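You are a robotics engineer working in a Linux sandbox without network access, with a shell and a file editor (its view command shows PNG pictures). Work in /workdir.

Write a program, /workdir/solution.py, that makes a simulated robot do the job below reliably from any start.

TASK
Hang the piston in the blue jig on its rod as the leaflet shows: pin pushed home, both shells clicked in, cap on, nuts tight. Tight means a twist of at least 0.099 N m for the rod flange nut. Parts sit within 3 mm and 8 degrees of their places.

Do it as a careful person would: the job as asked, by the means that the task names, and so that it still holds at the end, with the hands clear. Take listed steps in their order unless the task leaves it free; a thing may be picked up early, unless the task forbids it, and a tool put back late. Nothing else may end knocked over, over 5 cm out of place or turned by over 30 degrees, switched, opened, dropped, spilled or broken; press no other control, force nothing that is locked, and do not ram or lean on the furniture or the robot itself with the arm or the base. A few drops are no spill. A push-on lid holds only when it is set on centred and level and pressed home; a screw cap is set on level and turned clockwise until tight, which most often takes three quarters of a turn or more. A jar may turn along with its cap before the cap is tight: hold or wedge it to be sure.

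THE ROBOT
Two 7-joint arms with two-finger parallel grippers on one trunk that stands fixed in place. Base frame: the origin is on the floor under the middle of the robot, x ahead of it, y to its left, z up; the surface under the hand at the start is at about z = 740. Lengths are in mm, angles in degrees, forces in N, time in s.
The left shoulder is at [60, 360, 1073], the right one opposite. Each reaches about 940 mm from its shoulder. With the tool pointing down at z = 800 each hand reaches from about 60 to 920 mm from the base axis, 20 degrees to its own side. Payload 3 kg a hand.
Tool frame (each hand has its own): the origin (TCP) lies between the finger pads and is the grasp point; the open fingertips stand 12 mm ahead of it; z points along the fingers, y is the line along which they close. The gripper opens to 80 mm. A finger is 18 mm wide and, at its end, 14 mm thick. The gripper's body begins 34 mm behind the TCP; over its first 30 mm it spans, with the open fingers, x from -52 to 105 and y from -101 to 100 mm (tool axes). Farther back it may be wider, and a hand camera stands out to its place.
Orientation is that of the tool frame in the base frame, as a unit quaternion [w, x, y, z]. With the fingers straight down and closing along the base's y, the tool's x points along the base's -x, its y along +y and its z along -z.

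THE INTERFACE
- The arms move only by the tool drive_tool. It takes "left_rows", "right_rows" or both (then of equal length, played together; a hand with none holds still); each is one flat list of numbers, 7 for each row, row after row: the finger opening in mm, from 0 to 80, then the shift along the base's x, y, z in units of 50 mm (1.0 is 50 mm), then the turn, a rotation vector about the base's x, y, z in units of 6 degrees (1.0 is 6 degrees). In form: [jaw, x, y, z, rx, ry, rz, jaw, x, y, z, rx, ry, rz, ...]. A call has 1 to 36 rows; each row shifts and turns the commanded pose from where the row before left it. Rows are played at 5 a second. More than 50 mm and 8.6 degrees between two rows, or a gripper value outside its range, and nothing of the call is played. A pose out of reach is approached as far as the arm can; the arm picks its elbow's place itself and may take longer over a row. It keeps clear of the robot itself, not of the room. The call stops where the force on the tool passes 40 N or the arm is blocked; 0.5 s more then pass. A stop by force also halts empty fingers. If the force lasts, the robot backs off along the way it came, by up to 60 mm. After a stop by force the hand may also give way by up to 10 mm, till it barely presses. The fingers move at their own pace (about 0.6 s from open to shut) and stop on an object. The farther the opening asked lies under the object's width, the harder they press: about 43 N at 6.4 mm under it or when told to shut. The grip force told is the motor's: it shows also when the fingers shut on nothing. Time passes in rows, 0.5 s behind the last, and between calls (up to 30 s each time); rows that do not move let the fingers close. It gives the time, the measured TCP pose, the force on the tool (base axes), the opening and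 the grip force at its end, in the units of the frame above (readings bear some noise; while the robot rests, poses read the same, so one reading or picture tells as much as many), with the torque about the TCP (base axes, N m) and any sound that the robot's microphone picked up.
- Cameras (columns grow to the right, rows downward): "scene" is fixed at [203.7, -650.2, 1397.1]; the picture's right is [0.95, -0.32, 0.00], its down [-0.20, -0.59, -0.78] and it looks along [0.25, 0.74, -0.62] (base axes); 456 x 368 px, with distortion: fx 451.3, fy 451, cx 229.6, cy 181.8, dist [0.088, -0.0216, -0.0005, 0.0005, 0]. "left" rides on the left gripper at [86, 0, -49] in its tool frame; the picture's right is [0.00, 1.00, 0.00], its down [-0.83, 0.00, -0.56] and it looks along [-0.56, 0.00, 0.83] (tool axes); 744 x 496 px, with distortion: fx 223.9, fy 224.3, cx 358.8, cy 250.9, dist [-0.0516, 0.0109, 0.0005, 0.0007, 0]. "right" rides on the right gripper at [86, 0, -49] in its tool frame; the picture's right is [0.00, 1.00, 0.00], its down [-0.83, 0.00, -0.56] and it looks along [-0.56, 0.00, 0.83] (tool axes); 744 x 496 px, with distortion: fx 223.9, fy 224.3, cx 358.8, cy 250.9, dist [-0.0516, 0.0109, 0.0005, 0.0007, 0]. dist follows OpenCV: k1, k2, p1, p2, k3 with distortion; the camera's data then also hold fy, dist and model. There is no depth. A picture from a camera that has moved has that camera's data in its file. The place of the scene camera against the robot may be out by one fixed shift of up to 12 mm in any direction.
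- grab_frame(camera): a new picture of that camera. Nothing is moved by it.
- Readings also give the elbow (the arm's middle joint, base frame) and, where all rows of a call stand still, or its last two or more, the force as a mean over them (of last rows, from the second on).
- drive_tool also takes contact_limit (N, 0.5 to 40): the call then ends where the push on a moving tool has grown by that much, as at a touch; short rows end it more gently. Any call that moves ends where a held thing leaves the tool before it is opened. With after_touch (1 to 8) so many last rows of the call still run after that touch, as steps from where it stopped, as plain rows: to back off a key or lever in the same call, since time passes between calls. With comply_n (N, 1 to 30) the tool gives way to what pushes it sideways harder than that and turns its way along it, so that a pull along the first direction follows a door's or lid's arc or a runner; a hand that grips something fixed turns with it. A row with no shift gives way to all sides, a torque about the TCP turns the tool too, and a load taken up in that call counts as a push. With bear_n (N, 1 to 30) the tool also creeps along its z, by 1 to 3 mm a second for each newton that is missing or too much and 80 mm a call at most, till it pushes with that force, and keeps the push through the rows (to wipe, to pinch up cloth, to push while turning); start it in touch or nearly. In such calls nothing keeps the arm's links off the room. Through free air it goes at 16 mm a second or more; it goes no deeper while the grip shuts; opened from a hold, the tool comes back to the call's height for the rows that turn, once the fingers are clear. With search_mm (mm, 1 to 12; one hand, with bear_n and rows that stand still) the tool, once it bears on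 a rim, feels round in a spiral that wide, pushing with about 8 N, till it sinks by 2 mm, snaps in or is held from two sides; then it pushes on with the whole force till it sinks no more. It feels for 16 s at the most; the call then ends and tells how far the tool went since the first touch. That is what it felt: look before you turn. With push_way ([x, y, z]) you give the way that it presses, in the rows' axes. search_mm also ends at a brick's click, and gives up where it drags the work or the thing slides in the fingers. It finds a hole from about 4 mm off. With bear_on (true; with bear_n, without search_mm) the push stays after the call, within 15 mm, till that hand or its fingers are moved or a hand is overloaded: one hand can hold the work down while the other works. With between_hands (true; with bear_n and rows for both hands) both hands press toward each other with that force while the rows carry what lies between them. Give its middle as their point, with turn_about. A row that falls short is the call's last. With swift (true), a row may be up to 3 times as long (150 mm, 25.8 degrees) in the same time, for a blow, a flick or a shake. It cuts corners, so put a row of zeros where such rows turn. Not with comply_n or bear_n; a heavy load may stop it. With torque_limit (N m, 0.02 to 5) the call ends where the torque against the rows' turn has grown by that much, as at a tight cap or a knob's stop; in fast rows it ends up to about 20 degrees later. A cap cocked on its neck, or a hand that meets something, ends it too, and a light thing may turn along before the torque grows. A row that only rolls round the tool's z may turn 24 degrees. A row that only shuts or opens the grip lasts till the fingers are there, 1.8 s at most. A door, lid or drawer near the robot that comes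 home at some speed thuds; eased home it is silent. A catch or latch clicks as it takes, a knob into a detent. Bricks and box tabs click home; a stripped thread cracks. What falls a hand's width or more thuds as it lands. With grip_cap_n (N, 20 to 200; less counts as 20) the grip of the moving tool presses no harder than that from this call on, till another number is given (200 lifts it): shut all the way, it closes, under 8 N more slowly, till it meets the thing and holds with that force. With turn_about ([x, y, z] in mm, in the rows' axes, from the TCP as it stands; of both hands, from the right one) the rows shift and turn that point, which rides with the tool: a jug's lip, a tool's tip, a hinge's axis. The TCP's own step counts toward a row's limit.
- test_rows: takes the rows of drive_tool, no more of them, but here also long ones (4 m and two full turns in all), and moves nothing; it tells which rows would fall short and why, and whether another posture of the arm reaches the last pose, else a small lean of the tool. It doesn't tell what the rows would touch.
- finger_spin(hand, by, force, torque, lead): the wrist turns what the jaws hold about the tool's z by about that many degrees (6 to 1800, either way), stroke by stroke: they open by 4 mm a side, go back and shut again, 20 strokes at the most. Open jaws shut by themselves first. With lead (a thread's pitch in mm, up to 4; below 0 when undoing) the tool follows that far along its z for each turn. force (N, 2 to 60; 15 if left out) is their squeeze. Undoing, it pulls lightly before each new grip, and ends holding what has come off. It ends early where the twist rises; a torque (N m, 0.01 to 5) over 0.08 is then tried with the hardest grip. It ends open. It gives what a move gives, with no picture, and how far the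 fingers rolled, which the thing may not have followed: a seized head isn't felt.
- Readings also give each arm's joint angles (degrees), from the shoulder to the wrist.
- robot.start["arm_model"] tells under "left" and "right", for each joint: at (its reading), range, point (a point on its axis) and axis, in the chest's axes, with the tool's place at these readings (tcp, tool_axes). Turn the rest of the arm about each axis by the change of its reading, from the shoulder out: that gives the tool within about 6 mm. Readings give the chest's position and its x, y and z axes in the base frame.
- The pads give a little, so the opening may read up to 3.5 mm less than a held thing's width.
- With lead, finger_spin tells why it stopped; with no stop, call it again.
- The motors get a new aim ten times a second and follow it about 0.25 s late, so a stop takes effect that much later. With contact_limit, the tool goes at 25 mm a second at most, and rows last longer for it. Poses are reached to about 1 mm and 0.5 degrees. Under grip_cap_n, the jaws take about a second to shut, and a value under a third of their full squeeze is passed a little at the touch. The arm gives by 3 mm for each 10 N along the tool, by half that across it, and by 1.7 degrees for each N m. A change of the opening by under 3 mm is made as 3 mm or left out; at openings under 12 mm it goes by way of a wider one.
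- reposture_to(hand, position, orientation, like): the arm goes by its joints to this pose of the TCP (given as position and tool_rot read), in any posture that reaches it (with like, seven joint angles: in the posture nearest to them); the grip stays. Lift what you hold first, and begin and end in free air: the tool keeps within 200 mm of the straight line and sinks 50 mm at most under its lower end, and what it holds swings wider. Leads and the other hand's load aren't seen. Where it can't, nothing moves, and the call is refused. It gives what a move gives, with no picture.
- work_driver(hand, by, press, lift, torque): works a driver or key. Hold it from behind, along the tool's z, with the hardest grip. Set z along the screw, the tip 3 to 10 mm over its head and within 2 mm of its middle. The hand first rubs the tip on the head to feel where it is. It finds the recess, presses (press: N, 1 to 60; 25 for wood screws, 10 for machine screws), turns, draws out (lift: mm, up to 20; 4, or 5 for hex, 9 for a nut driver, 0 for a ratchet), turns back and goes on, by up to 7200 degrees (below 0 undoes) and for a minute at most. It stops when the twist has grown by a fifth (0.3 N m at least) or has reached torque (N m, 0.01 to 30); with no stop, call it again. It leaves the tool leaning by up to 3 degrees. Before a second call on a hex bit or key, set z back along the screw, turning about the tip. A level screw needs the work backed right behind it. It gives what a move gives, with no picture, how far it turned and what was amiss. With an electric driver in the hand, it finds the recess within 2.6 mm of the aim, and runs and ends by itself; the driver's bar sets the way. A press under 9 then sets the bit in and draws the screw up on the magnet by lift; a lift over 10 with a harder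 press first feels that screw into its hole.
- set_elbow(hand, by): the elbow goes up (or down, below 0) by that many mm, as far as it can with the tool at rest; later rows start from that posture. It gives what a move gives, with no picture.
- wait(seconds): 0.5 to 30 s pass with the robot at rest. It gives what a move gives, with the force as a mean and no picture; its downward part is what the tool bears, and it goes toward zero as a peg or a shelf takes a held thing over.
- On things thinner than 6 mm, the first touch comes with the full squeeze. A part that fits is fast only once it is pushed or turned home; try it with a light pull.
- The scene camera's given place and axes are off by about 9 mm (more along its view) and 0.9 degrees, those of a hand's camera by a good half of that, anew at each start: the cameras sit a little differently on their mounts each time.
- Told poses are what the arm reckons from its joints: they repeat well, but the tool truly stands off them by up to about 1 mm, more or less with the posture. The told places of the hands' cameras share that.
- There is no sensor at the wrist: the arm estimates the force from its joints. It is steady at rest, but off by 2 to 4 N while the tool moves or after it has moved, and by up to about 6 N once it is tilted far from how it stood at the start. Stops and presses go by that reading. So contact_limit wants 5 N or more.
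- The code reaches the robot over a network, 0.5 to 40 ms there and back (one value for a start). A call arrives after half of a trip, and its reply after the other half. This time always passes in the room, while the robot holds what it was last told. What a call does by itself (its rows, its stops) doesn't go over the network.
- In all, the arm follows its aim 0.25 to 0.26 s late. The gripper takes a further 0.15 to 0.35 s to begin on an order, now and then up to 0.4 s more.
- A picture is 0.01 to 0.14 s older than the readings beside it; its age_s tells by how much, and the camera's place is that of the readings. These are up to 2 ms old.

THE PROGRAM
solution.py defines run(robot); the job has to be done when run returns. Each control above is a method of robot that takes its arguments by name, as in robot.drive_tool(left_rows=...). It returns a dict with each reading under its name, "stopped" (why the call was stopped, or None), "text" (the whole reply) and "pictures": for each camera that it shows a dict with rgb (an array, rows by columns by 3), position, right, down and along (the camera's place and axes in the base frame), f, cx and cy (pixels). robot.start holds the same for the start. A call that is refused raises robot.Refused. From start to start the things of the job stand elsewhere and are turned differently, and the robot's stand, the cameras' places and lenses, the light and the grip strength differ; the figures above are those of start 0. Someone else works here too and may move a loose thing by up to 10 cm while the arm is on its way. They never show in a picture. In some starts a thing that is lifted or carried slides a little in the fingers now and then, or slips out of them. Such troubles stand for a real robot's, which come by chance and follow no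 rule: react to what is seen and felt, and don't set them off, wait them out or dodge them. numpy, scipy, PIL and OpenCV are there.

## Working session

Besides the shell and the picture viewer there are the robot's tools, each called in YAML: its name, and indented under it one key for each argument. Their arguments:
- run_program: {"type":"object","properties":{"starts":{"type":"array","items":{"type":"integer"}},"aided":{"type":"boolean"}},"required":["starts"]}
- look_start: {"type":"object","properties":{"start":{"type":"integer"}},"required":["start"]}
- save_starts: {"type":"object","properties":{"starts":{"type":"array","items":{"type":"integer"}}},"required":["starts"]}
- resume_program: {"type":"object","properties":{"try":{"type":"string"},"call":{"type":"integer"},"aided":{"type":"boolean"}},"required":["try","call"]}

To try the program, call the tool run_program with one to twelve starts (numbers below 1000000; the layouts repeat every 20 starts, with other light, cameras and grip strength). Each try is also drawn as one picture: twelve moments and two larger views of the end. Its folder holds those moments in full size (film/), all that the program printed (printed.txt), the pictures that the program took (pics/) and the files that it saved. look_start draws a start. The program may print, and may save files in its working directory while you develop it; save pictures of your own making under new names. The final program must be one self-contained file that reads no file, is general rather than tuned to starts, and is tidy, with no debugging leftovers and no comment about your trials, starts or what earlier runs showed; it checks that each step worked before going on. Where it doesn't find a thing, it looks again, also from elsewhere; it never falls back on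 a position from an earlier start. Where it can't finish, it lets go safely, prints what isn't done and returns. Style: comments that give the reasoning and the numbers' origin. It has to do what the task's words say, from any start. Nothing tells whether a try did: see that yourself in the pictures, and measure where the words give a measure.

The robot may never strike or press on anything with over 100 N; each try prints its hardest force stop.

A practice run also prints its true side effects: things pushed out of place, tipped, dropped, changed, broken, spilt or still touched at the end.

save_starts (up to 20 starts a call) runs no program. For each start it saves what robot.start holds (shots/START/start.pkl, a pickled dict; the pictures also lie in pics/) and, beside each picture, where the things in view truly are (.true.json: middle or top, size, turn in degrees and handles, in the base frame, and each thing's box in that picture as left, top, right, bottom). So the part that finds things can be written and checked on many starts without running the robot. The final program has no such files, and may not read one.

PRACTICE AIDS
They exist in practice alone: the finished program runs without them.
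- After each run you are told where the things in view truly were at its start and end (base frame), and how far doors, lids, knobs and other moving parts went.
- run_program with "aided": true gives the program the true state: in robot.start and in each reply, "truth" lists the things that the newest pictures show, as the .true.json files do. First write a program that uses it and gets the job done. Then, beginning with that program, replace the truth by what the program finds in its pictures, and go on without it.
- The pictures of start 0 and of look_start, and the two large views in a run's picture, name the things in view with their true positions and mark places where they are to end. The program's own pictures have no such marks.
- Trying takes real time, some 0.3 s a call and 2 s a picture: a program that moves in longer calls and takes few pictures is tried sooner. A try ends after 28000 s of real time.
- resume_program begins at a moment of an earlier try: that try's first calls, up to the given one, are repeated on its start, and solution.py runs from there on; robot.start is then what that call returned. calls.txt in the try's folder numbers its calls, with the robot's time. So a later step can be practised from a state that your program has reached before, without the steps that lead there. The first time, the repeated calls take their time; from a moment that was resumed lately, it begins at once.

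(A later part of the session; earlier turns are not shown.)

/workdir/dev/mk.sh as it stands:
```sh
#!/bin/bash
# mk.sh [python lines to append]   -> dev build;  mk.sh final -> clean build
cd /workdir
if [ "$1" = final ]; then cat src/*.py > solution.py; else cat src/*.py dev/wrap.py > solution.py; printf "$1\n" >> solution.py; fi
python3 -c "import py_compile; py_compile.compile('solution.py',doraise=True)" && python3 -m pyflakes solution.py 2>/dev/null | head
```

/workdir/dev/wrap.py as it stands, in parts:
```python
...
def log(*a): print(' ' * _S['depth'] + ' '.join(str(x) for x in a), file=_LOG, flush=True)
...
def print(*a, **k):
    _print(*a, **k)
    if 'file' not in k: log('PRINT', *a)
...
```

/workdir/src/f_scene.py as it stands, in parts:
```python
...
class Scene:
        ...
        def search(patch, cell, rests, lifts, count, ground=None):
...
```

```bash
cd /workdir && cat src/d_vision.py
```

```text
# ---------------------------------------------------------------------------------------------
# Pictures, and fitting the solids' edges to them
# ---------------------------------------------------------------------------------------------


class Body:
    """A pose to be fitted, with the solid that shows it.

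    The prior says how far it is expected from where it starts: three shifts and three turns in
    the axes `frame`, about the point `pivot` of the solid. With no prior it stays as it is.
    A held body's pose is in the tool's frame.
    """

    def __init__(self, solid, T, prior=None, frame=np.eye(3), pivot=(0, 0, 0), held=False):
        self.solid, self.T, self.home, self.held = solid, T.copy(), T.copy(), held
        self.prior = None if prior is None else np.array(prior, float)
        self.frame, self.pivot = frame[:3, :3], np.array(pivot, float)
        self.score = 0.0

    def placed(self, view):
        return view.tool @ self.T if self.held else self.T

    def again(self, nudge=np.zeros(6)):
        """A copy to be fitted anew from where this one has got to, or from a step beside."""
        body = Body(self.solid, self.T, self.prior, self.frame, self.pivot, self.held)
        body.step(np.asarray(nudge, float))
        body.home = body.T
        return body

    def offset(self):
        moved = apply(self.T, self.pivot) - apply(self.home, self.pivot)
        return np.r_[moved @ self.frame, turn_of(self.T @ inv(self.home)) @ self.frame]

    def step(self, d):
        centre = apply(self.T, self.pivot)
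        change = pose(centre + self.frame @ d[:3], turn(self.frame @ d[3:])) @ pose(-centre)
        self.T = change @ self.T


def doubled(v):
    """Flat vectors at twice their angle, and with their length squared."""
    x, y = v[..., 0], v[..., 1]
    return np.stack([x * x - y * y, 2 * x * y], -1)


def told_camera(picture):
    axes = np.array([picture[k] for k in ("right", "down", "along")], float).T
    return pose(picture["position"], squared(axes))


class View:
    """One picture of a hand camera. The mount (a Body) holds that camera's error."""

    def __init__(self, picture, tool, opening, mount):
        self.told, self.tool, self.opening, self.mount = told_camera(picture), tool, opening, mount
        self.focal = np.array([picture["f"], picture.get("fy", picture["f"])])
        self.middle = np.array([picture["cx"], picture["cy"]])
        self.dist = np.array(picture.get("dist", np.zeros(5)), float)
        rgb = picture["rgb"].astype(np.float32)
        # A common brightness, so that one scale of edge strength serves every exposure.
        self.rgb = cv2.GaussianBlur(rgb * (125 / max(np.percentile(rgb, 75), 30)), (0, 0), 0.6)
        self.size = np.array(rgb.shape[1::-1])
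        self.hand = Body(hand_solid(opening), np.eye(4), held=True)
        # Each pixel's edge as a vector at twice its angle: the two sides of a thin wall add up,
        # and speckles cancel. Its length goes from 0 for grain (slope 1) to 1 (slope over 10).
        slopes = [cv2.Sobel(self.rgb, cv2.CV_32F, *d, scale=1 / 8) for d in ((1, 0), (0, 1))]
        edges = doubled(np.stack(slopes, -1)).sum(2)
        self.edges = edges / (norm(edges) + 25)[..., None]

    @property
    def camera(self):
        return self.told @ self.mount.T

    def adrift(self, body, spread):
        """This view with a mount of its own, which may shift by `spread` across the body's ray.

        Along the ray it may shift by 2% more: blur makes things look larger or smaller by that.
        """
        ray = apply(inv(self.told) @ body.placed(self), body.solid.middle)
        across = unit(np.cross((0, 1, 0), ray))
        view, prior = copy(self), (spread, spread, spread + 0.02 * norm(ray), 0.01, 0.01, 0.01)
        view.mount = Body(None, self.mount.T, prior,
                          np.c_[across, np.cross(unit(ray), across), unit(ray)])
        return view

    def pixels(self, X):
        """Where points in the camera's frame appear."""
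        z = np.maximum(X[..., 2], 1e-3)
        x, y = np.clip(X[..., 0] / z, -3, 3), np.clip(X[..., 1] / z, -3, 3)
        k1, k2, p1, p2, k3 = self.dist
        r = x * x + y * y
        g = 1 + r * (k1 + r * (k2 + r * k3))
        bent = np.stack([x * g + 2 * p1 * x * y + p2 * (r + 2 * x * x),
                         y * g + p1 * (r + 2 * y * y) + 2 * p2 * x * y], -1)
        return bent * self.focal + self.middle

    def project(self, P):
        return self.pixels(apply(inv(self.camera), P))

    def inside(self, uv, margin=5):
        return ((uv > margin) & (uv < self.size - 1 - margin)).all(-1)

    def sample(self, uv, image=None):
        u, v = (np.atleast_2d(uv[..., k]).astype(np.float32) for k in (0, 1))
        return cv2.remap(self.rgb if image is None else image, u, v, cv2.INTER_LINEAR)

    def shows(self, P, screens):
        """Which of the points (base frame) are in the picture and behind none of the screens."""
        keep = self.inside(self.project(P))
        for screen in screens:
            i, back = np.flatnonzero(keep), inv(screen.placed(self))
            keep[i] = ~screen.solid.hides(apply(back, P[i]), apply(back, self.camera[:3, 3]))
        return keep

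    def uncovered(self, screens):
        """A mask that is 0 where the picture shows the hand or one of the screens, else 1."""
        mask = np.ones(self.rgb.shape[:2], np.uint8)
        share = np.arange(4)[:, None] / 4      # the lens bends long edges, so they are cut up
        for screen in (*screens, self.hand):
            to_camera = inv(self.camera) @ screen.placed(self)
            for faces in (f for p in screen.solid.prisms if not p.floor for f in p.faces()):
                X = apply(to_camera, faces)
                X = X[X[..., 2].min(1) > 5, :, None]
                for face in self.pixels(X + share * (np.roll(X, -1, 1) - X)):
                    cv2.fillPoly(mask, [face.reshape(-1, 2).round().astype(np.int32)], 0)
        return cv2.erode(mask, np.ones((5, 5), np.uint8), borderValue=0).astype(np.float32)

    def edge_near(self, uv, normal, reach):
        """Offset along the normal and strength of the likeliest edge within reach pixels."""
        at = np.arange(-reach - 1, reach + 1.01, 0.5)
        line = uv[:, None] + at[:, None] * normal[:, None]
        aside = (normal[:, ::-1] * (1, -1))[:, None]
        profile = sum(self.sample(line + k * aside) for k in (-1, 0, 1)) / 3
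        slope = norm(profile[:, 2:] - profile[:, :-2])
        left, mid, right = slope[:, :-2], slope[:, 1:-1], slope[:, 2:]
        merit = ((mid > left) & (mid >= right)) * np.sqrt(mid) * np.exp(-(at[2:-2] / reach) ** 2)
        best = np.arange(len(uv)), merit.argmax(1)
        a, b, c = left[best], mid[best], right[best]
        offset = at[2:-2][best[1]] + 0.25 * (a - c) / np.minimum(a - 2 * b + c, -1e-6)
        return np.clip(offset, -reach, reach), b * (merit[best] > 0)


def edge_points(body, view, others, spacing=1.8):
    """Points of the body's edges that the view should show: own place, pixel and normal there."""
    T, solid = body.placed(view), body.solid
    eye = apply(inv(T), view.camera[:3, 3])
    P, along = solid.outline(eye, spacing * norm(eye - solid.middle) / view.focal[0])
    screens = [b for b in others if b is not body] + [view.hand] * bool(solid.prisms)
    keep = view.shows(apply(T, P), screens)
    P, along = P[keep], along[keep]
    uv = view.project(apply(T, P))
    return P, uv, unit(view.project(apply(T, P + 0.1 * along)) - uv)[:, ::-1] * (1, -1)


def match_edges(body, view, others, reach):
    """Edge points of the body, the picture's edges nearest to them, normals and weights."""
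    P, uv, normal = edge_points(body, view, others)
    if len(P) < 3:
        return None
    offset, strength = view.edge_near(uv, normal, reach)
    found = uv + normal * offset[:, None]
    parallel = np.clip((unit(view.sample(found, view.edges)[0]) * doubled(normal)).sum(1), 0, 1)
    # Grain gives slopes of about 2 a pixel; from 14 on an edge counts in full.
    return P, found, normal, np.clip((strength - 2.5) / 11.5, 0, 1) * np.sqrt(parallel)


def support(body, view, screens):
    """The pixels and normals of the body's edge points, and how well each is borne out.

    An edge that crosses the body's own counts against it.
    """
    _, uv, normal = edge_points(body, view, screens)
    edges = view.sample(uv, view.edges)[0] if len(uv) else uv
    return uv, normal, (edges * doubled(normal)).sum(1)


def agreement(body, views, screens, masks=None):
    """How well the pictures show the body's edges: 0.4 to 0.7 if it is there, else under 0.4.

    Where a mask is 0 nothing counts for it.
    """
    total, count = 0.0, 20      # a handful of points may lie on edges by chance
    for k, view in enumerate(views):
        uv, _, along = support(body, view, screens)
        total += along @ view.sample(uv, masks[k])[0] if masks and len(uv) else along.sum()
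        count += len(uv)
    return float(total / count)


def weakest_side(body, views, screens):
    """The agreement of the edges that run in the worst direction: 0.15 to 0.6 if it is there.

    A long straight line, such as the bench's edge, can bear out one side of any outline.
    """
    total, count = 0.0, 1
    for view in views:
        _, normal, along = support(body, view, screens)
        weights = ((1 + doubled(normal) @ circle(1, n=24).T) / 2) ** 2
        total += len(along) * (along @ weights / (weights.sum(0) + 3)).min()
        count += len(along)
    return total / count


def fit(bodies, views, reaches=(5, 3, 2, 1.5), screens=(), mounts=(), masks=None):
    """Move the bodies (and camera mounts) till their edges lie on the pictures' edges.

    Leaves each body's agreement with the pictures in its score. Returns the first body.
    """
    free = [b for b in (*bodies, *mounts) if b.prior is not None]
    slot = {id(b): slice(6 * k, 6 * k + 6) for k, b in enumerate(free)}
    for reach in reaches:
        matches = [(b, v, m) for b in bodies for v in views
                   for m in [match_edges(b, v, (*bodies, *screens), reach)] if m]
        for _ in range(3):
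            H, g = np.zeros((6 * len(free),) * 2), np.zeros(6 * len(free))
            for b, v, (P, uv, normal, weight) in matches:
                T, camera = b.placed(v), v.camera
                W = apply(T, P)
                X = apply(inv(camera), W)
                now = v.pixels(X)
                miss = ((now - uv) * normal).sum(1)
                slope = np.stack([((v.pixels(X + d) - now) * normal).sum(1)
                                  for d in np.eye(3) * 0.05], 1) / 0.05
                J = np.zeros((len(P), len(g)))
                if id(b) in slot:
                    world = slope @ camera[:3, :3].T
                    axes = v.tool[:3, :3] @ b.frame if b.held else b.frame
                    lever = np.radians(np.cross(W - apply(T, b.pivot), world))
                    J[:, slot[id(b)]] = np.c_[world @ axes, lever @ axes]
                if id(v.mount) in slot:
                    axes = v.mount.T[:3, :3].T @ v.mount.frame
                    lever = np.radians(np.cross(X, slope))
                    J[:, slot[id(v.mount)]] = -np.c_[slope @ axes, lever @ axes]
                # Neighbouring points err together, so each counts as if good to 3 pixels only.
                w = weight / 9 / (1 + (miss / (0.3 * reach)) ** 2)
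                H += (J.T * w) @ J
                g += J.T @ (w * miss)
            for b in free:
                s = slot[id(b)]
                H[s, s] += np.diag(b.prior ** -2)
                g[s] += b.offset() / b.prior ** 2
            change = np.linalg.solve(H, -g)
            for b in free:
                b.step(change[slot[id(b)]])
    for b in bodies:
        b.score = agreement(b, views, (*bodies, *screens), masks)
    return bodies[0]


def settle(body, views, screens, masks=None, reaches=(4, 2.5, 1.5)):
    """Fit one body. Of a few near pictures the last counts most: the hand goes on from there."""
    if len(views) > 3:
        return fit([body], views, reaches, screens, masks=masks)
    views = [view.adrift(body, 0.4 if view is views[-1] else 0.9) for view in views]
    return fit([body], views, reaches, screens, [view.mount for view in views], masks)


def refit(body, views, screens, nudges=(), masks=None, rounds=1):
    """Fit the body anew, also nudged off its pose either way, for so many rounds at most.

    A nudged fit wins only if it is clearly better.
    """
    best = settle(body.again(), views, screens, masks)
    for _ in range(rounds):
        nudged = [body.again(sign * np.array(nudge)) for nudge in nudges for sign in (1, -1)]
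        others = [settle(other, views, screens, masks, (6, 4, 2.5, 1.5)) for other in nudged]
        body = max([best, *others], key=lambda b: b.score + 0.03 * (b is best))
        if body is best:
            break
        best = body
    return best


def hemisphere(count):
    """Evenly spread directions with z >= 0 (a golden spiral)."""
    z, a = (np.arange(count) + 0.5) / count, np.arange(count) * 2.39996
    return np.c_[np.sqrt(1 - z * z) * np.cos(a), np.sqrt(1 - z * z) * np.sin(a), z]


class Search:
    """Looks for one solid in a patch of the room (centre, half sizes in x and y).

    The pictures' edges are carried into grids at several heights over the bench, or over the
    `ground` with what lies flat on it. An edge that truly lies at a grid's height falls on the
    same cells from all sides, so the solid is found by sliding its edge points over these grids.
    """

    # Edge directions are rounded to these: level ones every 15 degrees, and sloping ones.
    DIRECTIONS = np.vstack([np.c_[arc(1, 0, 165, 12), np.zeros(12)], hemisphere(36)[8:]])
    UNIT = 100      # the grids are large, so they hold small whole numbers

    def __init__(self, solid, views, masks, centre, half, cell, ground=None):
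        self.solid, self.views, self.cell, self.layers, self.tensors = solid, views, cell, {}, {}
        self.shape = (2 * np.array(half) / cell).astype(int) + 1
        # The solid's middle lies in the patch; its edges may stand out of it by this many cells.
        self.margin = int(solid.radius / cell) + 2
        size = self.shape + 2 * self.margin
        self.grid = np.stack([*(np.indices(size) - self.margin) * cell, np.zeros(size)], -1)
        self.grid += np.asarray(centre, float) - (*half, 0)
        if ground:
            self.grid[..., 2] = ground(self.grid.reshape(-1, 3)).reshape(size)
        self.images = []
        for view, clear in zip(views, masks):
            # Edges are widened to half a cell, or they would fall between the cells.
            blur = 0.45 * cell * view.focal[0] / norm(view.camera[:3, 3] - centre)
            edges = cv2.GaussianBlur(view.edges * clear[..., None], (0, 0), blur)
            self.images.append(np.dstack([edges, clear]))

    def tensor(self, level):
        """Q for each cell, such that d Q d says how well an edge along d is seen there."""
        if level not in self.tensors:
            total, count = 0, 0
            for view, image in zip(self.views, self.images):
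                X = apply(inv(view.camera) @ shift(0, 0, level * self.cell), self.grid)
                X = X.astype(np.float32)
                c, s, clear = np.moveaxis(view.sample(view.pixels(X), image), -1, 0)
                x, y = (X[..., k] / np.maximum(X[..., 2], 1) for k in (0, 1))
                # Near pictures count more: they show finer detail.
                weight = (X[..., 2] > 20) / (1 + (X * X).sum(-1) / 350 ** 2)
                c, s = (k * weight / np.sqrt(1 + x * x + y * y) for k in (c, s))
                xz, yz, zz = c * x + s * y, s * x - c * y, c * (y * y - x * x) - 2 * s * x * y
                R = view.camera[:3, :3].astype(np.float32)
                total += np.stack([-c, -s, xz, -s, c, yz, xz, yz, zz], -1) @ np.kron(R, R).T
                count += weight * clear
            # A place that hardly any picture shows gets little evidence.
            mean = total / (count + 0.1 * len(self.views))[..., None]
            self.tensors[level] = np.clip(mean * self.UNIT, -127, 127).round().astype(np.int8)
        return self.tensors[level]

    def layer(self, level, k):
        if (level, k) not in self.layers:
            d = self.DIRECTIONS[k].astype(np.float32)
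            seen = self.tensor(level) @ np.outer(d, d).ravel()
            self.layers[level, k] = seen.round().astype(np.int16)
        return self.layers[level, k]

    def places(self, rest, yaws, count=3, lifts=(0,), points=70):
        """The best (strength, pose) with the solid lying as in `rest`, or `lifts` cells higher."""
        rest = shift(*-apply(rest, self.solid.middle)[:2], 0) @ rest
        # The template holds what is seen from above and from four sides, 30 degrees off.
        eyes = apply(inv(rest), np.vstack([[0, 0, 400], np.c_[circle(200, n=4), [350] * 4]]))
        step = sum(len(self.solid.outline(eye, 1.0)[0]) for eye in eyes) / points
        P, along = map(np.vstack, zip(*[self.solid.outline(eye, step, (k + 0.5) / 5)
                                        for k, eye in enumerate(eyes)]))
        best, which = np.zeros((2, *self.shape), np.int16)
        poses, (w, h) = [], self.shape
        for yaw in yaws:
            T = rz(yaw) @ rest
            cells = np.round(apply(T, P) / self.cell).astype(int) + (self.margin, self.margin, 0)
            kinds = np.abs(along @ T[:3, :3].T @ self.DIRECTIONS.T).argmax(1)
            for lift in lifts:
                score = np.zeros(self.shape, np.int16)
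                for (i, j, level), k in zip(cells.tolist(), kinds.tolist()):
                    score += self.layer(level + lift, k)[i:i + w, j:j + h]
                np.putmask(which, score > best, len(poses))
                np.maximum(best, score, out=best)
                poses.append(shift(0, 0, lift * self.cell) @ T)
        peaks = np.argwhere(best == ndimage.maximum_filter(best, 7))
        peaks = peaks[np.argsort(-best[tuple(peaks.T)])[:count]]
        patch = self.grid[self.margin:, self.margin:]
        return [(best[i, j] / self.UNIT / len(P), pose(patch[i, j]) @ poses[which[i, j]])
                for i, j in peaks]


def varied(strengths, points, count, handicap):
    """Which finds to follow up: the strongest, with a handicap for each one taken close by."""
    for _ in range(min(count, len(points))):
        k = strengths.argmax()
        strengths = strengths - handicap * (norm(points - points[k]) < 15)
        strengths[k] = -np.inf
        yield k


def mount_from_pads(view):
    """The camera's shift on its mount (up to 20 mm) under which the finger pads lie on edges."""
    to_camera = inv(view.told) @ view.tool
    P, along = pad_solid(view.opening).outline(inv(to_camera)[:3, 3], 2.0)
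    X = apply(to_camera, P)
    wanted = -doubled(unit(view.pixels(apply(to_camera, P + 0.1 * along)) - view.pixels(X)))
    edges = cv2.GaussianBlur(view.edges, (0, 0), 0.8)
    across = np.arange(-16, 17)
    shifts = np.stack(np.meshgrid(across, across, np.arange(-20, 21, 1.5)), -1).reshape(-1, 3)
    merit = (view.sample(view.pixels(X - shifts[:, None]), edges) * wanted).sum((1, 2))
    return pose(shifts[merit.argmax()])


def warmth(shell, views, screens):
    """How red a shell's faces look: copper 0.07 to 0.23, silver under 0.035.

    A warm cast adds about half as much to red over green as to green over blue; that is taken off.
    """
    wall = np.vstack([arc(r, -160, -20, 9) for r in (SADDLE, LINING)])
    P = apply(shell.T, np.c_[np.zeros(len(wall)), wall])
    seen = [v.sample(v.project(P))[0][v.shows(P, [shell, v.hand, *screens])] for v in views]
    red, green, blue = np.vstack(seen).sum(0)
    return float((red - green - (green - blue) / 2) / (red + green + blue + 1))


def right_way_up(cap, views, screens):
    """The cap as it was fitted, or turned over if the pictures clearly speak for that.

    Its outline is the same either way, and its plain back may agree better on average than the
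    faint edges of its bore. So the edges are added up, each by what it has over chance (0.25).
    The wrong way up then falls short by 0.15 to 0.3 a point. Seen end on, nothing tells.
    """
    def from_the_side(view):
        eye = apply(inv(cap.placed(view)), view.camera[:3, 3]) - CAP.middle
        return 20 < angle(eye, (0, 1, 0)) < 160

    over, telling = copy(cap), list(filter(from_the_side, views))
    over.T = over.home = cap.T @ shift(0, 0, CAP_HEIGHT) @ ry(180)
    own, other = (np.hstack([[], *(support(body, view, screens)[2] for view in telling)]) - 0.25
                  for body in (cap, over))
    return settle(over, views, screens) if other.sum() - own.sum() > 0.07 * len(own) else cap


def six_sidedness(nut, view, screens):
    """How far the edges round a standing nut's top keep to six directions.

    Seen from above, its hexagon gives 0.35 to 0.75 and its round flange under 0.1.
    """
    flat = np.moveaxis(np.mgrid[-9:9.1:0.25, -9:9.1:0.25], 0, -1)
    P = np.dstack([flat, np.full(flat.shape[:2], NUT_HEIGHT / 2)]) + apply(nut.T, NUT.middle)
    dx, dy = np.gradient(view.sample(view.project(P)).sum(-1))
    ring = (norm(flat) > 5.8) & (norm(flat) < 7.7)
    slopes = (dx + 1j * dy)[ring][view.shows(P[ring], [view.hand, *screens])]
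    weight = np.abs(slopes) ** 2
    return np.abs(weight @ np.exp(6j * np.angle(slopes))) / weight.sum() if weight.any() else None
```

```bash
cd /workdir && cat src/e_kinds.py src/f_scene.py
```

```text
# ---------------------------------------------------------------------------------------------
# How the parts can lie and be held
# ---------------------------------------------------------------------------------------------

TIGHTEST = 0.8          # least clearance of the hand: the arm is only good to about that
STAND_OFF = 45.0        # the hand comes in and goes out along its z over this distance
LET_GO = 8.0            # the jaws open by this much to let go
MOVE = 10.0             # the cost of picking a part up once; a strained posture costs 2 to 4
TIP_EDGE = shift(8.75, 0, -12.2)    # the TCP, from the tips' edge away from the camera
DOWN = ry(180)          # the tool pointing down, its camera toward the robot

# How far a fit may move a part that lies flat, one that may roll, and one that leans on something.
FLAT, ROLLING = (4, 4, 0.3, 0.05, 0.05, 10), (4, 4, 0.3, 3, 0.05, 10)
# A fit can catch on the wrong edge; it is then freed by one of these steps along the bench.
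NUDGES = [(3, 0, 0, 0, 0, 0), (0, 3, 0, 0, 0, 0), (0, 0, 0, 0, 0, 6), (0, 0, 0, 0, 0, 15)]
ASIDE = [(2, 0, 0, 0, 0, 0), (0, 2, 0, 0, 0, 0)]    # about as far as the arm's postures disagree
TUMBLES = np.diag([3, 3, 3, 14, 14, 14])
LEANING, SEATED = (5, 5, 5, 15, 15, 15), (2, 2, 3, 3, 3, 5)
# The same for a part between the pads, as it was gripped and after it has slid.
HELD, SLID = (2, 0.3, 0.7, 0.3, 1.5, 0.3), (2, 0.3, 2, 0.3, 5, 0.3)

# A grip: the tool's pose in the part's frame. Only a final one can bring the part to its place.
Grip = namedtuple("Grip", "T width cost final")
# A way of lying, with the poses from which the part falls into it: (turn off it, height, cost).
Rest = namedtuple("Rest", "T prior drops", defaults=(FLAT, ()))


def grips(point, axis, leans, depth, width, cost=0.0, final=False, aside=0.0):
    """Grips that close along one axis of the part, with the camera on either side.

    The point lies `depth` ahead of the TCP. At a lean of 180 the tool comes from the part's +z
    (from its -y when it closes along z).
    """
    across = {"x": rz(90), "y": np.eye(4), "z": rx(90)}[axis]
    return [Grip(shift(*point) @ across @ ry(lean) @ shift(aside, 0, -depth) @ rz(side),
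                 width, cost, final) for lean in leans for side in (0, 180)]


class Kind:
    """A sort of part.

    Its twins are the turns that leave it as it was. The jaws come at it `slack` wider than it
    is. It is searched for in grids of `cell` mm.
    """

    def __init__(self, solid, twins, all_grips, rests, slack, cell=1.5):
        self.solid, self.twins, self.cell = solid, np.array(twins), cell
        # Leave out the grips in which the part itself would reach the gripper's body.
        itself = Room(-np.inf, [Body(solid, np.eye(4))])
        usable = [g for g in all_grips if itself.for_hand(g.T[None], 200, 200)[0] > 0]
        self.grips = np.array([twin @ g.T for g in usable for twin in twins])
        self.width, self.cost, self.final = (np.repeat(x, len(twins))
                                             for x in list(zip(*usable))[1:])
        self.slack = np.maximum(slack, 22 - self.width)     # a shell's thin wall is curved
        self.rests = [rest._replace(
            T=solid.grounded(rest.T),
            drops=[(shift(0, 0, height) @ solid.grounded(off @ rest.T), height, cost)
                   for off, height, cost in [(np.eye(4), 0, 0), *rest.drops]]) for rest in rests]
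        # Which grips take the part out of each way of lying, and at what cost they leave it there.
        self.takes = np.array([self.off_bench(rest.T, self.slack) for rest in self.rests])
        self.leaves = np.array([
            np.min([self.any_twin(np.where(self.off_bench(T, LET_GO), cost, np.inf))
                    for T, _, cost in rest.drops], 0) for rest in self.rests])

    def off_bench(self, T, slack):
        return hand_height(T @ self.grips, self.width + slack) >= TIGHTEST

    def off_level(self, T):
        """How far its far end is tilted out of the nearest way of lying."""
        ups = np.array([rest.T[2, :3] for rest in self.rests]) @ self.twins[:, :3, :3]
        return norm(ups - T[2, :3]).min() * self.solid.radius

    def any_twin(self, costs):
        """Once the part is held, a grip is as good as the best of its twins."""
        return np.repeat(costs.reshape(-1, len(self.twins)).min(1), len(self.twins))

    def route(self, finals, home=None):
        """What is still to pay from each way of lying, and from each grip by putting it down.

        The route ends with one of the grips that have a cost in `finals`, or lying as `home`.
        """
        to_go = np.where(np.arange(len(self.rests)) == home, 0, np.inf)
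        for _ in range(len(self.rests) + 1):
            after = (self.leaves + to_go[:, None]).min(0)
            by_grip = MOVE + self.cost + np.minimum(after, finals)
            to_go = np.minimum(to_go, np.where(self.takes, by_grip, np.inf).min(1))
        return to_go, after

    @cached_property
    def tilts(self):
        """Poses for the ways it may lean on something low, about 16 degrees apart."""
        ups = []
        for up in np.vstack([hemisphere(80), -hemisphere(80)]):
            if not ups or (self.twins[:, :3, :3] @ up @ np.transpose(ups)).max() < 0.98:
                ups.append(up)
        turns = [turn(unit(np.cross(up, (0, 0, 1))) * angle(up, (0, 0, 1))) for up in ups]
        poses = [self.solid.grounded(pose(R=R)) for R in turns]
        return [T for T in poses if apply(T, self.solid.middle)[2] < 45]


HALF_TURN = [np.eye(4), rz(180)]

# The rod is held across its shank. With the camera on the small end's side, a lean of 122 keeps
# the camera over the bench when the rod stands; on the other side, 108 keeps it off the studs.
# If it has fallen on its narrow side, it is let go 26 degrees askew, past its balance at 19.
ROD_KIND = Kind(ROD, HALF_TURN, [
    *grips((0, 0, 57), "y", [122], 6, 22.8, 0.5, final=True),
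    *grips((0, 0, 62), "y", [108], 5, 23.3, final=True),
    *grips((0, 0, 62), "y", [55, 90], 7, 23.3),
    *grips((0, 0, 0), "y", [55, 90, 125], 7, 27, 3),
    *grips((0, 0, 55), "x", [80], 3, 14, 0.5),
], [Rest(ry(90), FLAT, [(rx(a) @ ry(-15) @ rx(90), 3, 1) for a in (-26, 26)]), Rest(rx(75))],
    slack=18, cell=2.5)

# The pin is held by its last 9 mm, so that most of it can enter the piston.
PIN_KIND = Kind(PIN, [flip @ rx(a) for flip in HALF_TURN for a in range(0, 360, 15)], [
    *grips((-30, 0, 8), "y", [153], 0, 18, final=True),
    *grips((-29, 0, 8), "y", [160], 0, 18, 0.5, final=True),
    *grips((-20, 0, 0), "y", [90, 135], 8, 18),
    *grips((0, 0, 0), "y", [180], 9.7, 18),
], [Rest(np.eye(4)), Rest(ry(90))], slack=24)

# A shell can only be fitted while held by the edges of one end, and these are only free when it
# lies on its back. From its edge it is tipped over, held across its ends; the camera's stalk
# keeps that turn 16 degrees short, and it falls the rest. It settles rolled by 11 degrees.
# Held by its wall, whose curve adds to its 2 mm, it keeps the pads 4 mm apart.
SHELL_OVERLAP = 5.5     # the fingertips reach this far down the end by which it is fitted
SHELL_KIND = Kind(SHELL, HALF_TURN, [
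    *grips((0, 21.4, -0.8), "x", [180], 12.2 - SHELL_OVERLAP, 18, final=True),
    *grips((0, 21.4, -0.8), "x", [169, 191], 12.2 - SHELL_OVERLAP, 18, 0.5, final=True),
    *grips((-13, 0, -1), "y", [138], 0, 45),
    *grips((-10, 0, -3), "y", [90], 0, 45),
    *grips((-12, 0, -2), "y", [55, 70, 115], 0, 45, 0.5),
    *grips((0, 0, -3), "y", [180], 7, 45),
    *grips((0, 0, -21.4), "x", [0, 45], 6, 18, 0.5),
    *[g._replace(T=rx(a) @ g.T) for a in range(-60, 61, 30)
      for g in grips((-3, 0, -21.4), "z", [60, 90, 120], 7, 4, 1.0)],
], [Rest(ry(90)),
    Rest(rx(11), ROLLING, [(ry(16) @ rx(-11), 0, 0.5), (rx(94), 0, 3)]),
    Rest(rx(180))], slack=13)

# The cap is held at one lug, the pads a little toward the side they come from. It is turned over
# in two quarter turns, standing on its end in between.
CAP_KIND = Kind(CAP, HALF_TURN, [
    *[g for lean in range(0, 360, 12)
      for g in grips((0, 30, 14 - 3 * np.cos(np.radians(lean))), "x", [lean], 4, 22,
                     final=abs(lean - 180) <= 48)],
    *grips((0, 33.5, 14), "z", range(0, 360, 15), 8, CAP_HEIGHT, 0.5),
], [Rest(rx(180)), Rest(rx(90)), Rest(np.eye(4)), Rest(ry(90))], slack=14, cell=2.0)
BORE_UP = 0

# A nut that lies on its side or on its head is tipped by 62 degrees, past its balance at about
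# 50. It is so small that it has to be held in a corner of the pads for that.
NUT_KIND = Kind(NUT, [rz(a) for a in range(0, 360, 60)], [
    *grips((0, 0, 6), "y", [180], 9.2, 13, final=True),
    *[g for lean, off in product((160, 145), (-4, -10.5))
      for g in grips((off, 0, 1.8), "y", [lean], 12.2, 13, 1, aside=-9)],
    *grips((0, 0, 6), "y", [0], 9.2, 15),
    *grips((0, 0, 6), "x", [90], 9.2, 15),
    *[g for aside in (-5.5, 5.5) for g in grips((0, 0, 6), "x", [40, 130], 8.9, 15, aside=aside)],
], [*[Rest(T, FLAT, [(rx(a), 3, 1) for a in (-28, 28)]) for T in (np.eye(4), rx(90))],
    Rest(rx(180))], slack=16)


# ---------------------------------------------------------------------------------------------
# What is known of the bench
# ---------------------------------------------------------------------------------------------

TOLD_BENCH = 740.0      # the height that the robot's description gives
OVER_ALL = 270.0        # nothing on the bench is taller than the leaflet
BENCH_CORNER = -245, 305        # its front left corner, from the jig
PLACE_WIDTH = 760.0     # from its left edge to the things of the next work place
DOUBTFUL, SURE = 0.33, 0.45     # scores: true fits seldom lie under the one, false over the other
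PLAIN = 0.62            # and fits that are askew stay under this
STANDING = (4, 4, 0.01, 0.01, 0.01, 10)     # how far a fit may move a fixture


class Setback(Exception):
    """Something went wrong in a way from which the step can be tried again."""


class Part:
    def __init__(self, name, kind, copper=None):
        self.name, self.kind, self.solid, self.copper = name, kind, kind.solid, copper
        self.body = None    # where it lies, or how it is held; None while it is lost
        self.last = None    # the point where it was lost
        self.hunches = []       # what looked most like it at the last search, the best first
        self.hemmed_in = []     # points where it could not be gripped
        self.misses = 0         # grips that failed since it was last moved
        self.seat = self.route = None   # where it is to go and how, once it is its turn

    @property
    def middle(self):
        return apply(self.body.T, self.solid.middle)

    @property
    def lost_over_seat(self):
        """Then it may have fallen into its place, or part of the way."""
        return (self.body is None and self.last is not None and self.seat is not None and any(
            norm((self.last - apply(body.T, self.solid.middle))[:2]) < 20
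            for body in self.seat.landings(self)))

    def lying(self, T, prior):
        level = rz(np.degrees(np.arctan2(T[1, 0], T[0, 0])))
        return Body(self.solid, T, prior, level, self.solid.middle)

    def looks_like(self, body, views, screens):
        """What edges do not tell: the shells' colours, and which way up a nut stands."""
        if self.kind is NUT_KIND and abs(body.T[2, 2]) > 0.9:
            eyes = [view.camera[:3, 3] - body.T[:3, 3] for view in views]
            shares = [six_sidedness(body, view, screens) for view, eye in zip(views, eyes)
                      if norm(eye) < 260 and angle(eye, (0, 0, 1)) < 25]
            shares = [share for share in shares if share is not None]
            on_head = max(shares) < 0.22 if shares else self.body and self.body.T[2, 2] < -0.9
            return bool(on_head) == (body.T[2, 2] < 0)
        return self.copper is None or self.copper == (warmth(body, views, screens) > 0.047)

    def lose(self, tool=np.eye(4)):
        self.last, self.body = apply(tool, self.middle), None


class Scene:
    """The things that stay where they are (the growing assembly too), and the loose parts."""

    def __init__(self, parts):
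        self.floor = TOLD_BENCH + OVER_ALL      # till the jig is found
        self.fixed, self.loose = {}, list(parts)
        self.decoys = deque(maxlen=3)   # what lately passed for a part from afar, but not from near
        self.unseen = []

    def bodies(self, *without):
        known = [*self.fixed.values(), *(part.body for part in self.loose)]
        return [b for b in known if b and b not in without]

    def room(self, *without):
        return Room(self.floor, [b for b in self.bodies(*without) if not b.held] + self.unseen)

    @contextmanager
    def minding(self, part):
        """Keep the hands out of the space over the jig, if that is where a large part was lost."""
        if part.kind in (ROD_KIND, CAP_KIND) and part.last is not None:
            off = part.last - self.beside_jig(0, 0)
            if norm(off[:2]) < 100 and off[2] > 60:
                self.unseen = [Body(OVER_JIG, self.fixed["jig"].T)]
        try:
            yield
        finally:
            self.unseen = []

    def disbelieve(self, part):
        self.decoys.append(part.body)
        part.lose()

    def beside_jig(self, dx, dy, dz=0.0):
        return self.fixed["jig"].T[:3, 3] + (dx, dy, dz)

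    def to_edge(self, points):
        """How far from the bench's front and left edge."""
        return ((points - self.beside_jig(*BENCH_CORNER))[..., :2] * (1, -1)).min(-1)

    def own_share(self, centre, half):
        """The middle and half sizes of a patch, cut to this work place, off the bench's edges."""
        x, y, _ = self.beside_jig(*BENCH_CORNER) + (12, -12, 0)
        ends = np.clip(centre[:2] + np.outer((-1, 1), half), (x, y - PLACE_WIDTH), (np.inf, y))
        return np.r_[ends.mean(0), self.floor], (ends[1] - ends[0]) / 2

    def ground(self, points):
        """The height of the bench under these points, or of the board or the jig's plate."""
        heights = np.full(len(points), self.floor)
        for body, prism in ((b, p) for b in self.fixed.values() for p in b.solid.prisms if p.floor):
            heights[prism.contains(apply(inv(body.T), points)[:, :2])] = self.floor + prism.hi
        return heights

    def risk(self, points):
        """The rough chance of losing a part that falls on this way: it bounces half its height."""
        share = np.maximum(self.to_edge(points), 0) / (points[:, 2] - self.floor)
        return np.exp(-3 * share ** 2).mean() / 2

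    def find_jig(self, view):
        """Look for the jig, roughly, in one picture from high up."""
        centre = 600, view.camera[1, 3], TOLD_BENCH
        search = Search(JIG, [view], [view.uncovered([])], centre, (330, 330), 3.0)
        strength, T = search.places(np.eye(4), range(-20, 21, 4), points=150)[0]
        if strength < 0.18:     # other things on the bench reach 0.17 at most
            return False
        self.floor = TOLD_BENCH
        # Till it is seen, the leaflet is taken to stand as near behind the jig as it can.
        self.fixed = {"jig": Body(JIG, T), "piston": Body(PISTON, T @ shift(0, 0, BORE_HEIGHT)),
                      "leaflet": Body(LEAFLET, shift(125, 0, 0) @ pose(T[:3, 3])),
                      "neighbour": Body(NEIGHBOUR, pose(T[:3, 3]))}
        return True

    def calibrate(self, views):
        """Fit the jig, the piston and the cameras' mounts together.

        The finger pads fix each camera's shift, and the jig seen from all sides its turn.
        """
        mounts = list({id(view.mount): view.mount for view in views}.values())
        pads = Body(pad_solid(views[0].opening), np.eye(4), held=True)
        jig = Body(JIG, self.fixed["jig"].T, (10, 10, 2, 0.01, 0.01, 3))
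        fit([jig, pads], views, (6, 4, 3, 2), [self.fixed["piston"]], mounts)
        # The pictures give the height to about 1 mm; a told height that agrees is the better one.
        if abs(jig.T[2, 3] - TOLD_BENCH) < 3:
            jig.T[2, 3] = TOLD_BENCH
        jig = Body(JIG, jig.T, (3, 3, 0.01, 0.01, 0.01, 1))
        piston = Body(PISTON, jig.T @ shift(0, 0, BORE_HEIGHT), (0.5, 0.5, 0.3, 0.01, 0.01, 1.5))
        fit([jig, piston, pads], views, (3, 2, 1.5), mounts=mounts)
        self.floor = jig.T[2, 3]
        self.fixed.update(jig=jig, piston=piston)
        return min(jig.score, piston.score) > DOUBTFUL

    def find_fixtures(self, views):
        """Find the leaflet, the tray and the pin's board, which the hands have to keep off."""
        for name, solid, centre, half, cell, yaws in (
                ("leaflet", LEAFLET, (180, 0), (150, 200), 4.0, range(-30, 31, 2)),
                ("tray", TRAY, (-20, -100), (260, 440), 3.0, range(0, 180, 4)),
                ("board", BOARD, (-20, -50), (260, 360), 2.5, range(0, 360, 3))):
            screens = self.bodies(self.fixed.get(name))
            masks = [view.uncovered(screens) for view in views]
            search = Search(solid, views, masks, self.beside_jig(*centre), half, cell)
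            found = [(strength, fit([Body(solid, T, STANDING)], views, (5, 3, 2), screens))
                     for strength, T in search.places(np.eye(4), yaws, points=150)]
            best = max(found, key=lambda f: f[0] + f[1].score / 2)[1]
            if best.score > DOUBTFUL:
                self.fixed[name] = best

    def take_stock(self, views):
        """Look in pictures of the whole work place for the fixtures, and for each lost part."""
        self.find_fixtures(views)
        for part in self.loose:
            if part.body is None:
                self.locate(part, views, self.beside_jig(-20, -50), (260, 360))

    def expected(self, part):
        """Where the part is likely to be, each pose with a bonus over what a search finds."""
        guesses = []
        if part.body:
            # In shadow a part may show too few edges for a fit, so a sure one is not given up soon.
            flat, sure = part.body.prior[2] < LEANING[2], part.body.score > SURE
            guesses.append((part.body.again(), (0.04 if flat else -0.06) + 0.08 * sure))
        elif part.lost_over_seat:
            guesses += [(body, 0.04) for body in part.seat.landings(part)]
        if part.kind is PIN_KIND and "board" in self.fixed:
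            # The pin mirrors what is round it, so its edges mislead; its rails are more exact.
            board = self.fixed["board"].T
            guesses += [(Body(PIN, board @ shift(x, 0, 0) @ PIN_ON_BOARD, (4, *[0.01] * 5), board),
                         0.15) for x in range(-15, 16, 5)]
        return guesses

    def merit(self, part, body):
        """The score, made up for a fallen nut: on the bench it gets 0.4, a standing one 0.55."""
        fallen = abs(body.T[2, 2]) < 0.3 and body.T[2, 3] < self.floor + 10
        return body.score + 0.06 * (fallen and part.kind is NUT_KIND and part.last is not None)

    def locate(self, part, views, centre, half):
        """Find the part within half (x, y) of the centre. Returns the find's merit, or 0."""
        if not views:
            return 0.0
        kind, screens = part.kind, [*self.bodies(part.body), *self.decoys]
        masks = [view.uncovered(screens) for view in views]
        patch = self.own_share(centre, half)

        def search(patch, cell, rests, lifts, count, ground=None):
            grid = Search(part.solid, views, masks, *patch, cell, ground)
            # From one turn to the next the part's far end moves by two cells.
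            yaws = np.arange(0, 180, np.degrees(2 * cell / part.solid.radius))
            # Most parts look much the same when turned by half, so both ways get their chance.
            strengths, guesses = zip(*[
                (strength + bonus / 2, (part.lying(T, prior), bonus))
                for (rest, prior, bonus), way in product(rests, (0, 180))
                for strength, T in grid.places(rest, yaws + way, 3, lifts)])
            middles = np.array([apply(body.T, part.solid.middle) for body, _ in guesses])
            # When the whole work place is searched, one false place must not take up all tries.
            handicap = 0.025 * (max(half) > 200)
            return [guesses[k] for k in varied(np.array(strengths), middles, count, handicap)]

        def touches(body):
            return room.tree.query(apply(body.T, part.solid.skin))[0].min() < 6

        def possible(body):
            skin = apply(body.T, part.solid.skin)
            return (skin[:, 2] < self.ground(skin) - 4).mean() < 0.07

        def judge(guesses):
            for body, bonus in guesses:
                # Searched guesses could borrow the edges of other things.
                settle(body, views, screens, masks if bonus < 0.04 else None)
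                if bonus < 0.1 and not (possible(body)
                                        and weakest_side(body, views, screens) > 0.15 * body.score):
                    continue
                if self.merit(part, body) + bonus / 2 <= DOUBTFUL:
                    faint.append(body)
                elif part.looks_like(body, views, screens):
                    # A freer fit always scores better, so leaning needs a cause and a true tilt.
                    idle = body.prior[2] == LEANING[2] and not (
                        touches(body) and kind.off_level(body.T) > 2.5)
                    found.append((self.merit(part, body) + bonus - 0.12 * idle, body))
            found.sort(key=lambda f: -f[0])
            part.hunches = [body for _, body in found] + sorted(faint, key=lambda b: -b.score)

        found, faint, room = [], [], self.room(part.body)
        near = [(body, bonus) for body, bonus in self.expected(part)
                if (np.abs(apply(body.T, part.solid.middle) - centre)[:2] < half).all()]
        # The first way of lying is the usual one, unless the part has been lost.
        level = [(rest.T, rest.prior, -0.04 * (k > 0 and part.last is None))
                 for k, rest in enumerate(kind.rests)]
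        guesses = near + search(patch, kind.cell, level, [0], 8, self.ground)
        judge(guesses)
        for body in part.hunches[:2 * (not found or found[0][0] < SURE)]:
            # Long edges draw the search off some ways of lying, so the best places get them all.
            spot = self.own_share(apply(body.T, part.solid.middle), (5, 5))
            judge(search(spot, kind.cell, level, [0], 8, self.ground))
        if not found or found[0][0] < (PLAIN if touches(found[0][1]) else SURE):
            # It may lean on something. Such fits often catch on wrong edges, and are shaken free.
            leaning = [(T, LEANING, -0.08) for T in [rest.T for rest in kind.rests] + kind.tilts]
            guesses = ([(part.lying(body.T, LEANING), -0.08) for body, _ in guesses[:3]]
                       + search(patch, kind.cell + 1, leaning, range(6), 12))
            judge(guesses)
            best = sorted((body for body, _ in guesses if possible(body)), key=lambda b: -b.score)
            judge([(refit(body, views, screens, TUMBLES, masks, 4), -0.08) for body in best[:3]
                   if 0.25 < body.score < PLAIN and touches(body)])
        if not found:
            return 0.0
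        merit, body = found[0]
        if kind is CAP_KIND:
            body = right_way_up(body, views, screens)
        start = apply(body.home, part.solid.skin)[:, 2].min()
        if body.prior[5] >= FLAT[5]:
            body = refit(body, views, screens, NUDGES, masks)
        # The pictures' heights are good to 1 mm; what the part lies on is known better.
        lowest = apply(body.T, part.solid.skin)[:, 2].min()
        body.T[2, 3] += max(self.floor, start if body.prior[2] < 1 else lowest) - lowest
        part.body = body
        return merit
```

```bash
cd /workdir && cat > dev/t_nutz.py <<'E'
import re,glob,numpy as np
rows=[]
for f in sorted(glob.glob('runs/04[1-9]_start*/log.txt')):
    L=open(f).read().split('\n')
    for i,l in enumerate(L):
        if ' finge' in l and "contact_limit" in L[i-1] and "stopped in row" in L[i-1]:
            # go back to the first glide
            j=i-1; zs=[]
            while 'contact_limit' in L[j]:
                z=float(re.search(r'\} \[([^\]]*)\]',L[j]).group(1).split(',')[2]); 
                if 'stopped' in L[j]: zs.append(z)
                j-=1
            m=re.search(r'drive \[([^\]]*)\]',L[j])
            if not m: continue
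            z0=float(m.group(1).split(',')[2])-22.5
            zs=zs[::-1]
            rows.append((zs[-1]-z0,zs[-1],len(zs),f[5:18],[round(z-z0,1) for z in zs[:-1]][:4]))
rows.sort()
o=np.array([r[0] for r in rows]); z=np.array([r[1] for r in rows])
print(len(rows),np.percentile(o,[0,5,25,50,75,95,100]).round(1),np.percentile(z,[0,5,25,50,75,95,100]).round(1))
for r in rows[-12:]: print(r)
rim=np.array([x for r in rows for x in r[4]]); print(len(rim),np.percentile(rim,[0,5,25,50,75,95,100]))
E
python3 dev/t_nutz.py
```

```text
94 [ 5.8  6.4  6.9  7.3  7.6  8.7 20.4] [823.1 945.8 946.  946.3 946.6 947.9 951.4]
(8.0, 947.5, 2, '049_start106/', [10.2])
(8.100000000000023, 947.0, 1, '042_start76/l', [])
(8.100000000000023, 947.9, 1, '049_start108/', [])
(8.300000000000068, 823.1, 1, '042_start77/l', [])
(8.399999999999977, 946.4, 1, '047_start93/l', [])
(8.600000000000023, 951.4, 1, '047_start95/l', [])
(8.699999999999932, 946.9, 1, '049_start110/', [])
(8.699999999999932, 948.3, 2, '047_start90/l', [10.5])
(8.800000000000068, 947.2, 1, '041_start73/l', [])
(8.900000000000091, 948.2, 2, '049_start109/', [11.2])
(9.900000000000091, 948.7, 5, '048_start99/l', [9.6, 9.7, 9.7, 12.5])
(20.399999999999977, 834.4, 1, '042_start74/l', [])
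24 [ 8.8    9.2    9.475  9.8   10.2   11.125 12.5  ]
```

```bash
cd /workdir && cat src/c_kin.py; dev/mk.sh final; awk 'length>100' solution.py; python3 dev/unused.py; grep -n -i "truth\|trial\|debug\|start [0-9]\|open(" solution.py; wc solution.py
```

```text
# ---------------------------------------------------------------------------------------------
# Arm kinematics, from the arm model that the robot gives at the start
# ---------------------------------------------------------------------------------------------

UTMOST = 1.5        # at a greater strain the joints leave no room to work
STRETCHED = 27.0    # the elbow's angle at which, by its offsets, the arm is at its longest


class Chain:
    """Forward and inverse kinematics of one arm, for many postures at once."""

    def __init__(self, model, chest):
        self.at = np.array(model["at"], float)
        self.lo, self.hi = np.array(model["range"], float).T
        self.lo[3] = STRETCHED      # past that the arm gets shorter again, and cannot come back
        self.points = apply(chest, model["point"])
        self.axes = unit(np.array(model["axis"], float)) @ chest[:3, :3].T
        self.tool = chest @ pose(model["tcp"], squared(np.array(model["tool_axes"]).T))
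        self.cross = np.cross(np.eye(3), self.axes[:, None])

    def forward(self, q):
        """Tool poses, and each joint's point and axis, for postures q (n x 7)."""
        a = np.radians(q - self.at)[:, :, None, None]
        turns = np.eye(3) + np.sin(a) * self.cross + (1 - np.cos(a)) * (self.cross @ self.cross)
        R, p = np.tile(np.eye(3), (len(q), 1, 1)), np.zeros((len(q), 3))
        points, axes = np.empty((2, len(q), 7, 3))
        for j in range(7):
            points[:, j], axes[:, j] = R @ self.points[j] + p, R @ self.axes[j]
            R = R @ turns[:, j]
            p = points[:, j] - R @ self.points[j]
        T = np.tile(np.eye(4), (len(q), 1, 1))
        T[:, :3, :3], T[:, :3, 3] = R @ self.tool[:3, :3], R @ self.tool[:3, 3] + p
        return T, points, axes

    def strain(self, q):
        """How awkward postures are, and its slope: joints near their ends, a straight wrist."""
        u = (2 * q - self.lo - self.hi) / (self.hi - self.lo)
        straight = np.exp(-(q[:, 5] / 20) ** 2)
        cost = (u ** 8).sum(1) * 2 + 0.4 * (u[:, [0, 2, 4]] ** 2).sum(1) + straight
        slope = 16 * u ** 7
        slope[:, [0, 2, 4]] += 0.8 * u[:, [0, 2, 4]]
        slope *= 2 / (self.hi - self.lo)
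        slope[:, 5] -= straight * q[:, 5] / 200
        return cost, slope

    def inverse(self, goals, q, rounds=45, ease=True, joints=7):
        """Postures for the tool poses, from the seeds q, and which of them get there.

        With `ease` the elbow drifts to where the strain is least. Only the first `joints` move.
        """
        q = np.array(q, float)
        for k in range(rounds + 1):
            T, points, axes = self.forward(q)
            spin = Rotation.from_matrix(goals[:, :3, :3] @ T[:, :3, :3].transpose(0, 2, 1))
            # 300 mm of shift weigh as much as one radian: about the length of a link.
            miss = np.c_[(goals[:, :3, 3] - T[:, :3, 3]) / 300, spin.as_rotvec()]
            if k == rounds:
                return q, norm(miss) < 0.004
            Jt = np.concatenate([np.cross(axes, T[:, None, :3, 3] - points) / 300, axes], 2)
            Jt[:, joints:] = 0
            J = Jt.transpose(0, 2, 1)
            free = np.zeros_like(q)
            if ease and k < rounds - 6:
                free = np.clip(-25 * self.strain(q)[1], -0.15, 0.15)
            rest = miss[..., None] - J @ free[..., None]
            step = (Jt @ np.linalg.solve(J @ Jt + 0.002 * np.eye(6), rest))[..., 0] + free
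            step /= np.maximum(1, np.abs(step).max(1, keepdims=True) / 0.4)
            q = np.clip(q + np.degrees(step), self.lo + 5, self.hi - 5)

    def reach(self, goals):
        """The easiest posture for each tool pose, and its strain (inf where none gets there)."""
        # The elbow upright or swung either way, and the last joint in either half of its range.
        seeds = np.array([[j1, 10, j3, 120, j5, 50, j7] for j7 in (-130, 30)
                          for j1, j3, j5 in ((15, 0, 0), (50, -40, 50), (10, 30, -80))], float)
        q, there = self.inverse(np.repeat(goals, len(seeds), 0), np.tile(seeds, (len(goals), 1)))
        cost = self.strain(q)[0]
        cost[~there | (cost > UTMOST)] = np.inf
        best = np.arange(len(goals)) * len(seeds) + cost.reshape(-1, len(seeds)).argmin(1)
        return q[best], cost[best]

    def course(self, q0, q1, halvings=3):
        """Postures from q0 to q1 with the TCP on a straight line.

        They lie so close that the TCP strays by under 15 mm on the joints' way between them.
        """
        q = np.linspace(q0, q1, 3)
        first, middle, last = self.forward(q)[0]
        halfway = pose((first + last)[:3, 3] / 2, middle)
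        if not halvings or gap(middle, halfway)[0] < 15 and np.abs(q1 - q0).max() < 80:
            return [q0, q1]
        on_line, there = self.inverse(halfway[None], q[1:2], 20, ease=False)
        mid = on_line[0] if there[0] else q[1]
        return self.course(q0, mid, halvings - 1)[:-1] + self.course(mid, q1, halvings - 1)

    def balls(self, q):
        """Centres and radii of balls that cover the forearm and the wrist."""
        T, points, axes = self.forward(q)
        elbow, wrist, tcp, back = points[:, 3], points[:, 4], T[:, :3, 3], -T[:, :3, 2]
        centres = [wrist + s * (elbow - wrist) for s in (0, 0.2, 0.4, 0.7, 1)]
        # The forearm holds the wrist by a plate, on the side that faces the other arm at the start.
        centres += [centre - 72 * np.sign(self.points[0, 1]) * axes[:, 5] for centre in centres[:2]]
        centres += [tcp + d * back for d in (130, 170, 210, 250)]
        return np.stack(centres, 1), np.array([55, 55, 60, 65, 75, 56, 50] + [50] * 4)


# ---------------------------------------------------------------------------------------------
# Room for the hand
# ---------------------------------------------------------------------------------------------

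# The half of the hand at y >= 0 as boxes in the tool frame: a finger in three pieces (y from its
# pad), the gripper's body, the box on its back and the camera on its stalk.
HAND_LO = np.array([[-9, 0, -6], [-9.5, 6, -15], [-10.5, 9, -34],
                    [-25, 0, -135], [-52, 0, -95], [25, 0, -90]])
HAND_HI = np.array([[9, 14.4, 12.2], [9.5, 21, -6], [10.5, 26, -15],
                    [25, 104, -34], [-25, 18, -42], [107, 25, -35]])
IS_FINGER = np.array([1, 1, 1, 0, 0, 0])
SPARE = 4.5 * (1 - IS_FINGER)       # the body is measured less well than the fingers
FAR = 40.0                          # clearances are not told apart beyond this


def hand_boxes(count, shut, opened):
    """The hand's boxes with the fingers anywhere between two openings, for `count` poses."""
    lo, hi = (np.tile(corner, (count, 1, 1)) for corner in (HAND_LO, HAND_HI))
    lo[..., 1] += np.outer(np.broadcast_to(shut, count) / 2, IS_FINGER)
    hi[..., 1] += np.outer(np.broadcast_to(opened, count) / 2, IS_FINGER)
    return lo, hi


def hand_height(tools, opened):
    """The z of the hand's lowest point at each tool pose."""
    lo, hi = hand_boxes(len(tools), 0, opened)
    up = tools[:, None, 2, :3].copy()
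    up[..., 1] = -np.abs(up[..., 1])
    return (tools[:, None, 2, 3] + np.minimum(up * lo, up * hi).sum(2) - SPARE).min(1)


class Room:
    """What is in the way at one moment: a cloud of points, and all that is under a floor."""

    def __init__(self, floor, bodies):
        self.floor = floor
        self.points = np.vstack([apply(b.T, b.solid.skin) for b in bodies] + [[0, 0, -1000]])
        self.tree = cKDTree(self.points)

    def for_hand(self, tools, shut, opened, swept=0.0):
        """The hand's distance from the points at each pose, and over `swept` mm back along z."""
        lo, hi = hand_boxes(len(tools), shut, opened)
        lo[..., 2] -= swept
        clear = np.full(len(tools), FAR)
        for i, tool in enumerate(tools):
            centre = apply(tool, (0, 0, -70 - swept / 2))
            near = self.tree.query_ball_point(centre, 125 + FAR + swept / 2)
            if near:
                P = (self.points[near] - tool[:3, 3]) @ tool[:3, :3]
                P[:, 1] = np.abs(P[:, 1])
                out = np.maximum(np.maximum(lo[i, :, None] - P, P - hi[i, :, None]), 0)
                clear[i] = min(FAR, (np.sqrt((out * out).sum(2).min(1)) - SPARE).min())
        return clear

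    def for_balls(self, centres, radii=0.0):
        """Clearance of each set of balls (or points) from the points and the floor."""
        distance = self.tree.query(centres, distance_upper_bound=FAR + np.max(radii))[0]
        return np.minimum((np.minimum(distance, centres[..., 2] - self.floor) - radii).min(-1), FAR)
never read: ['_', '__init__']
undefined: set()
  2582  16753 129985 solution.py
```

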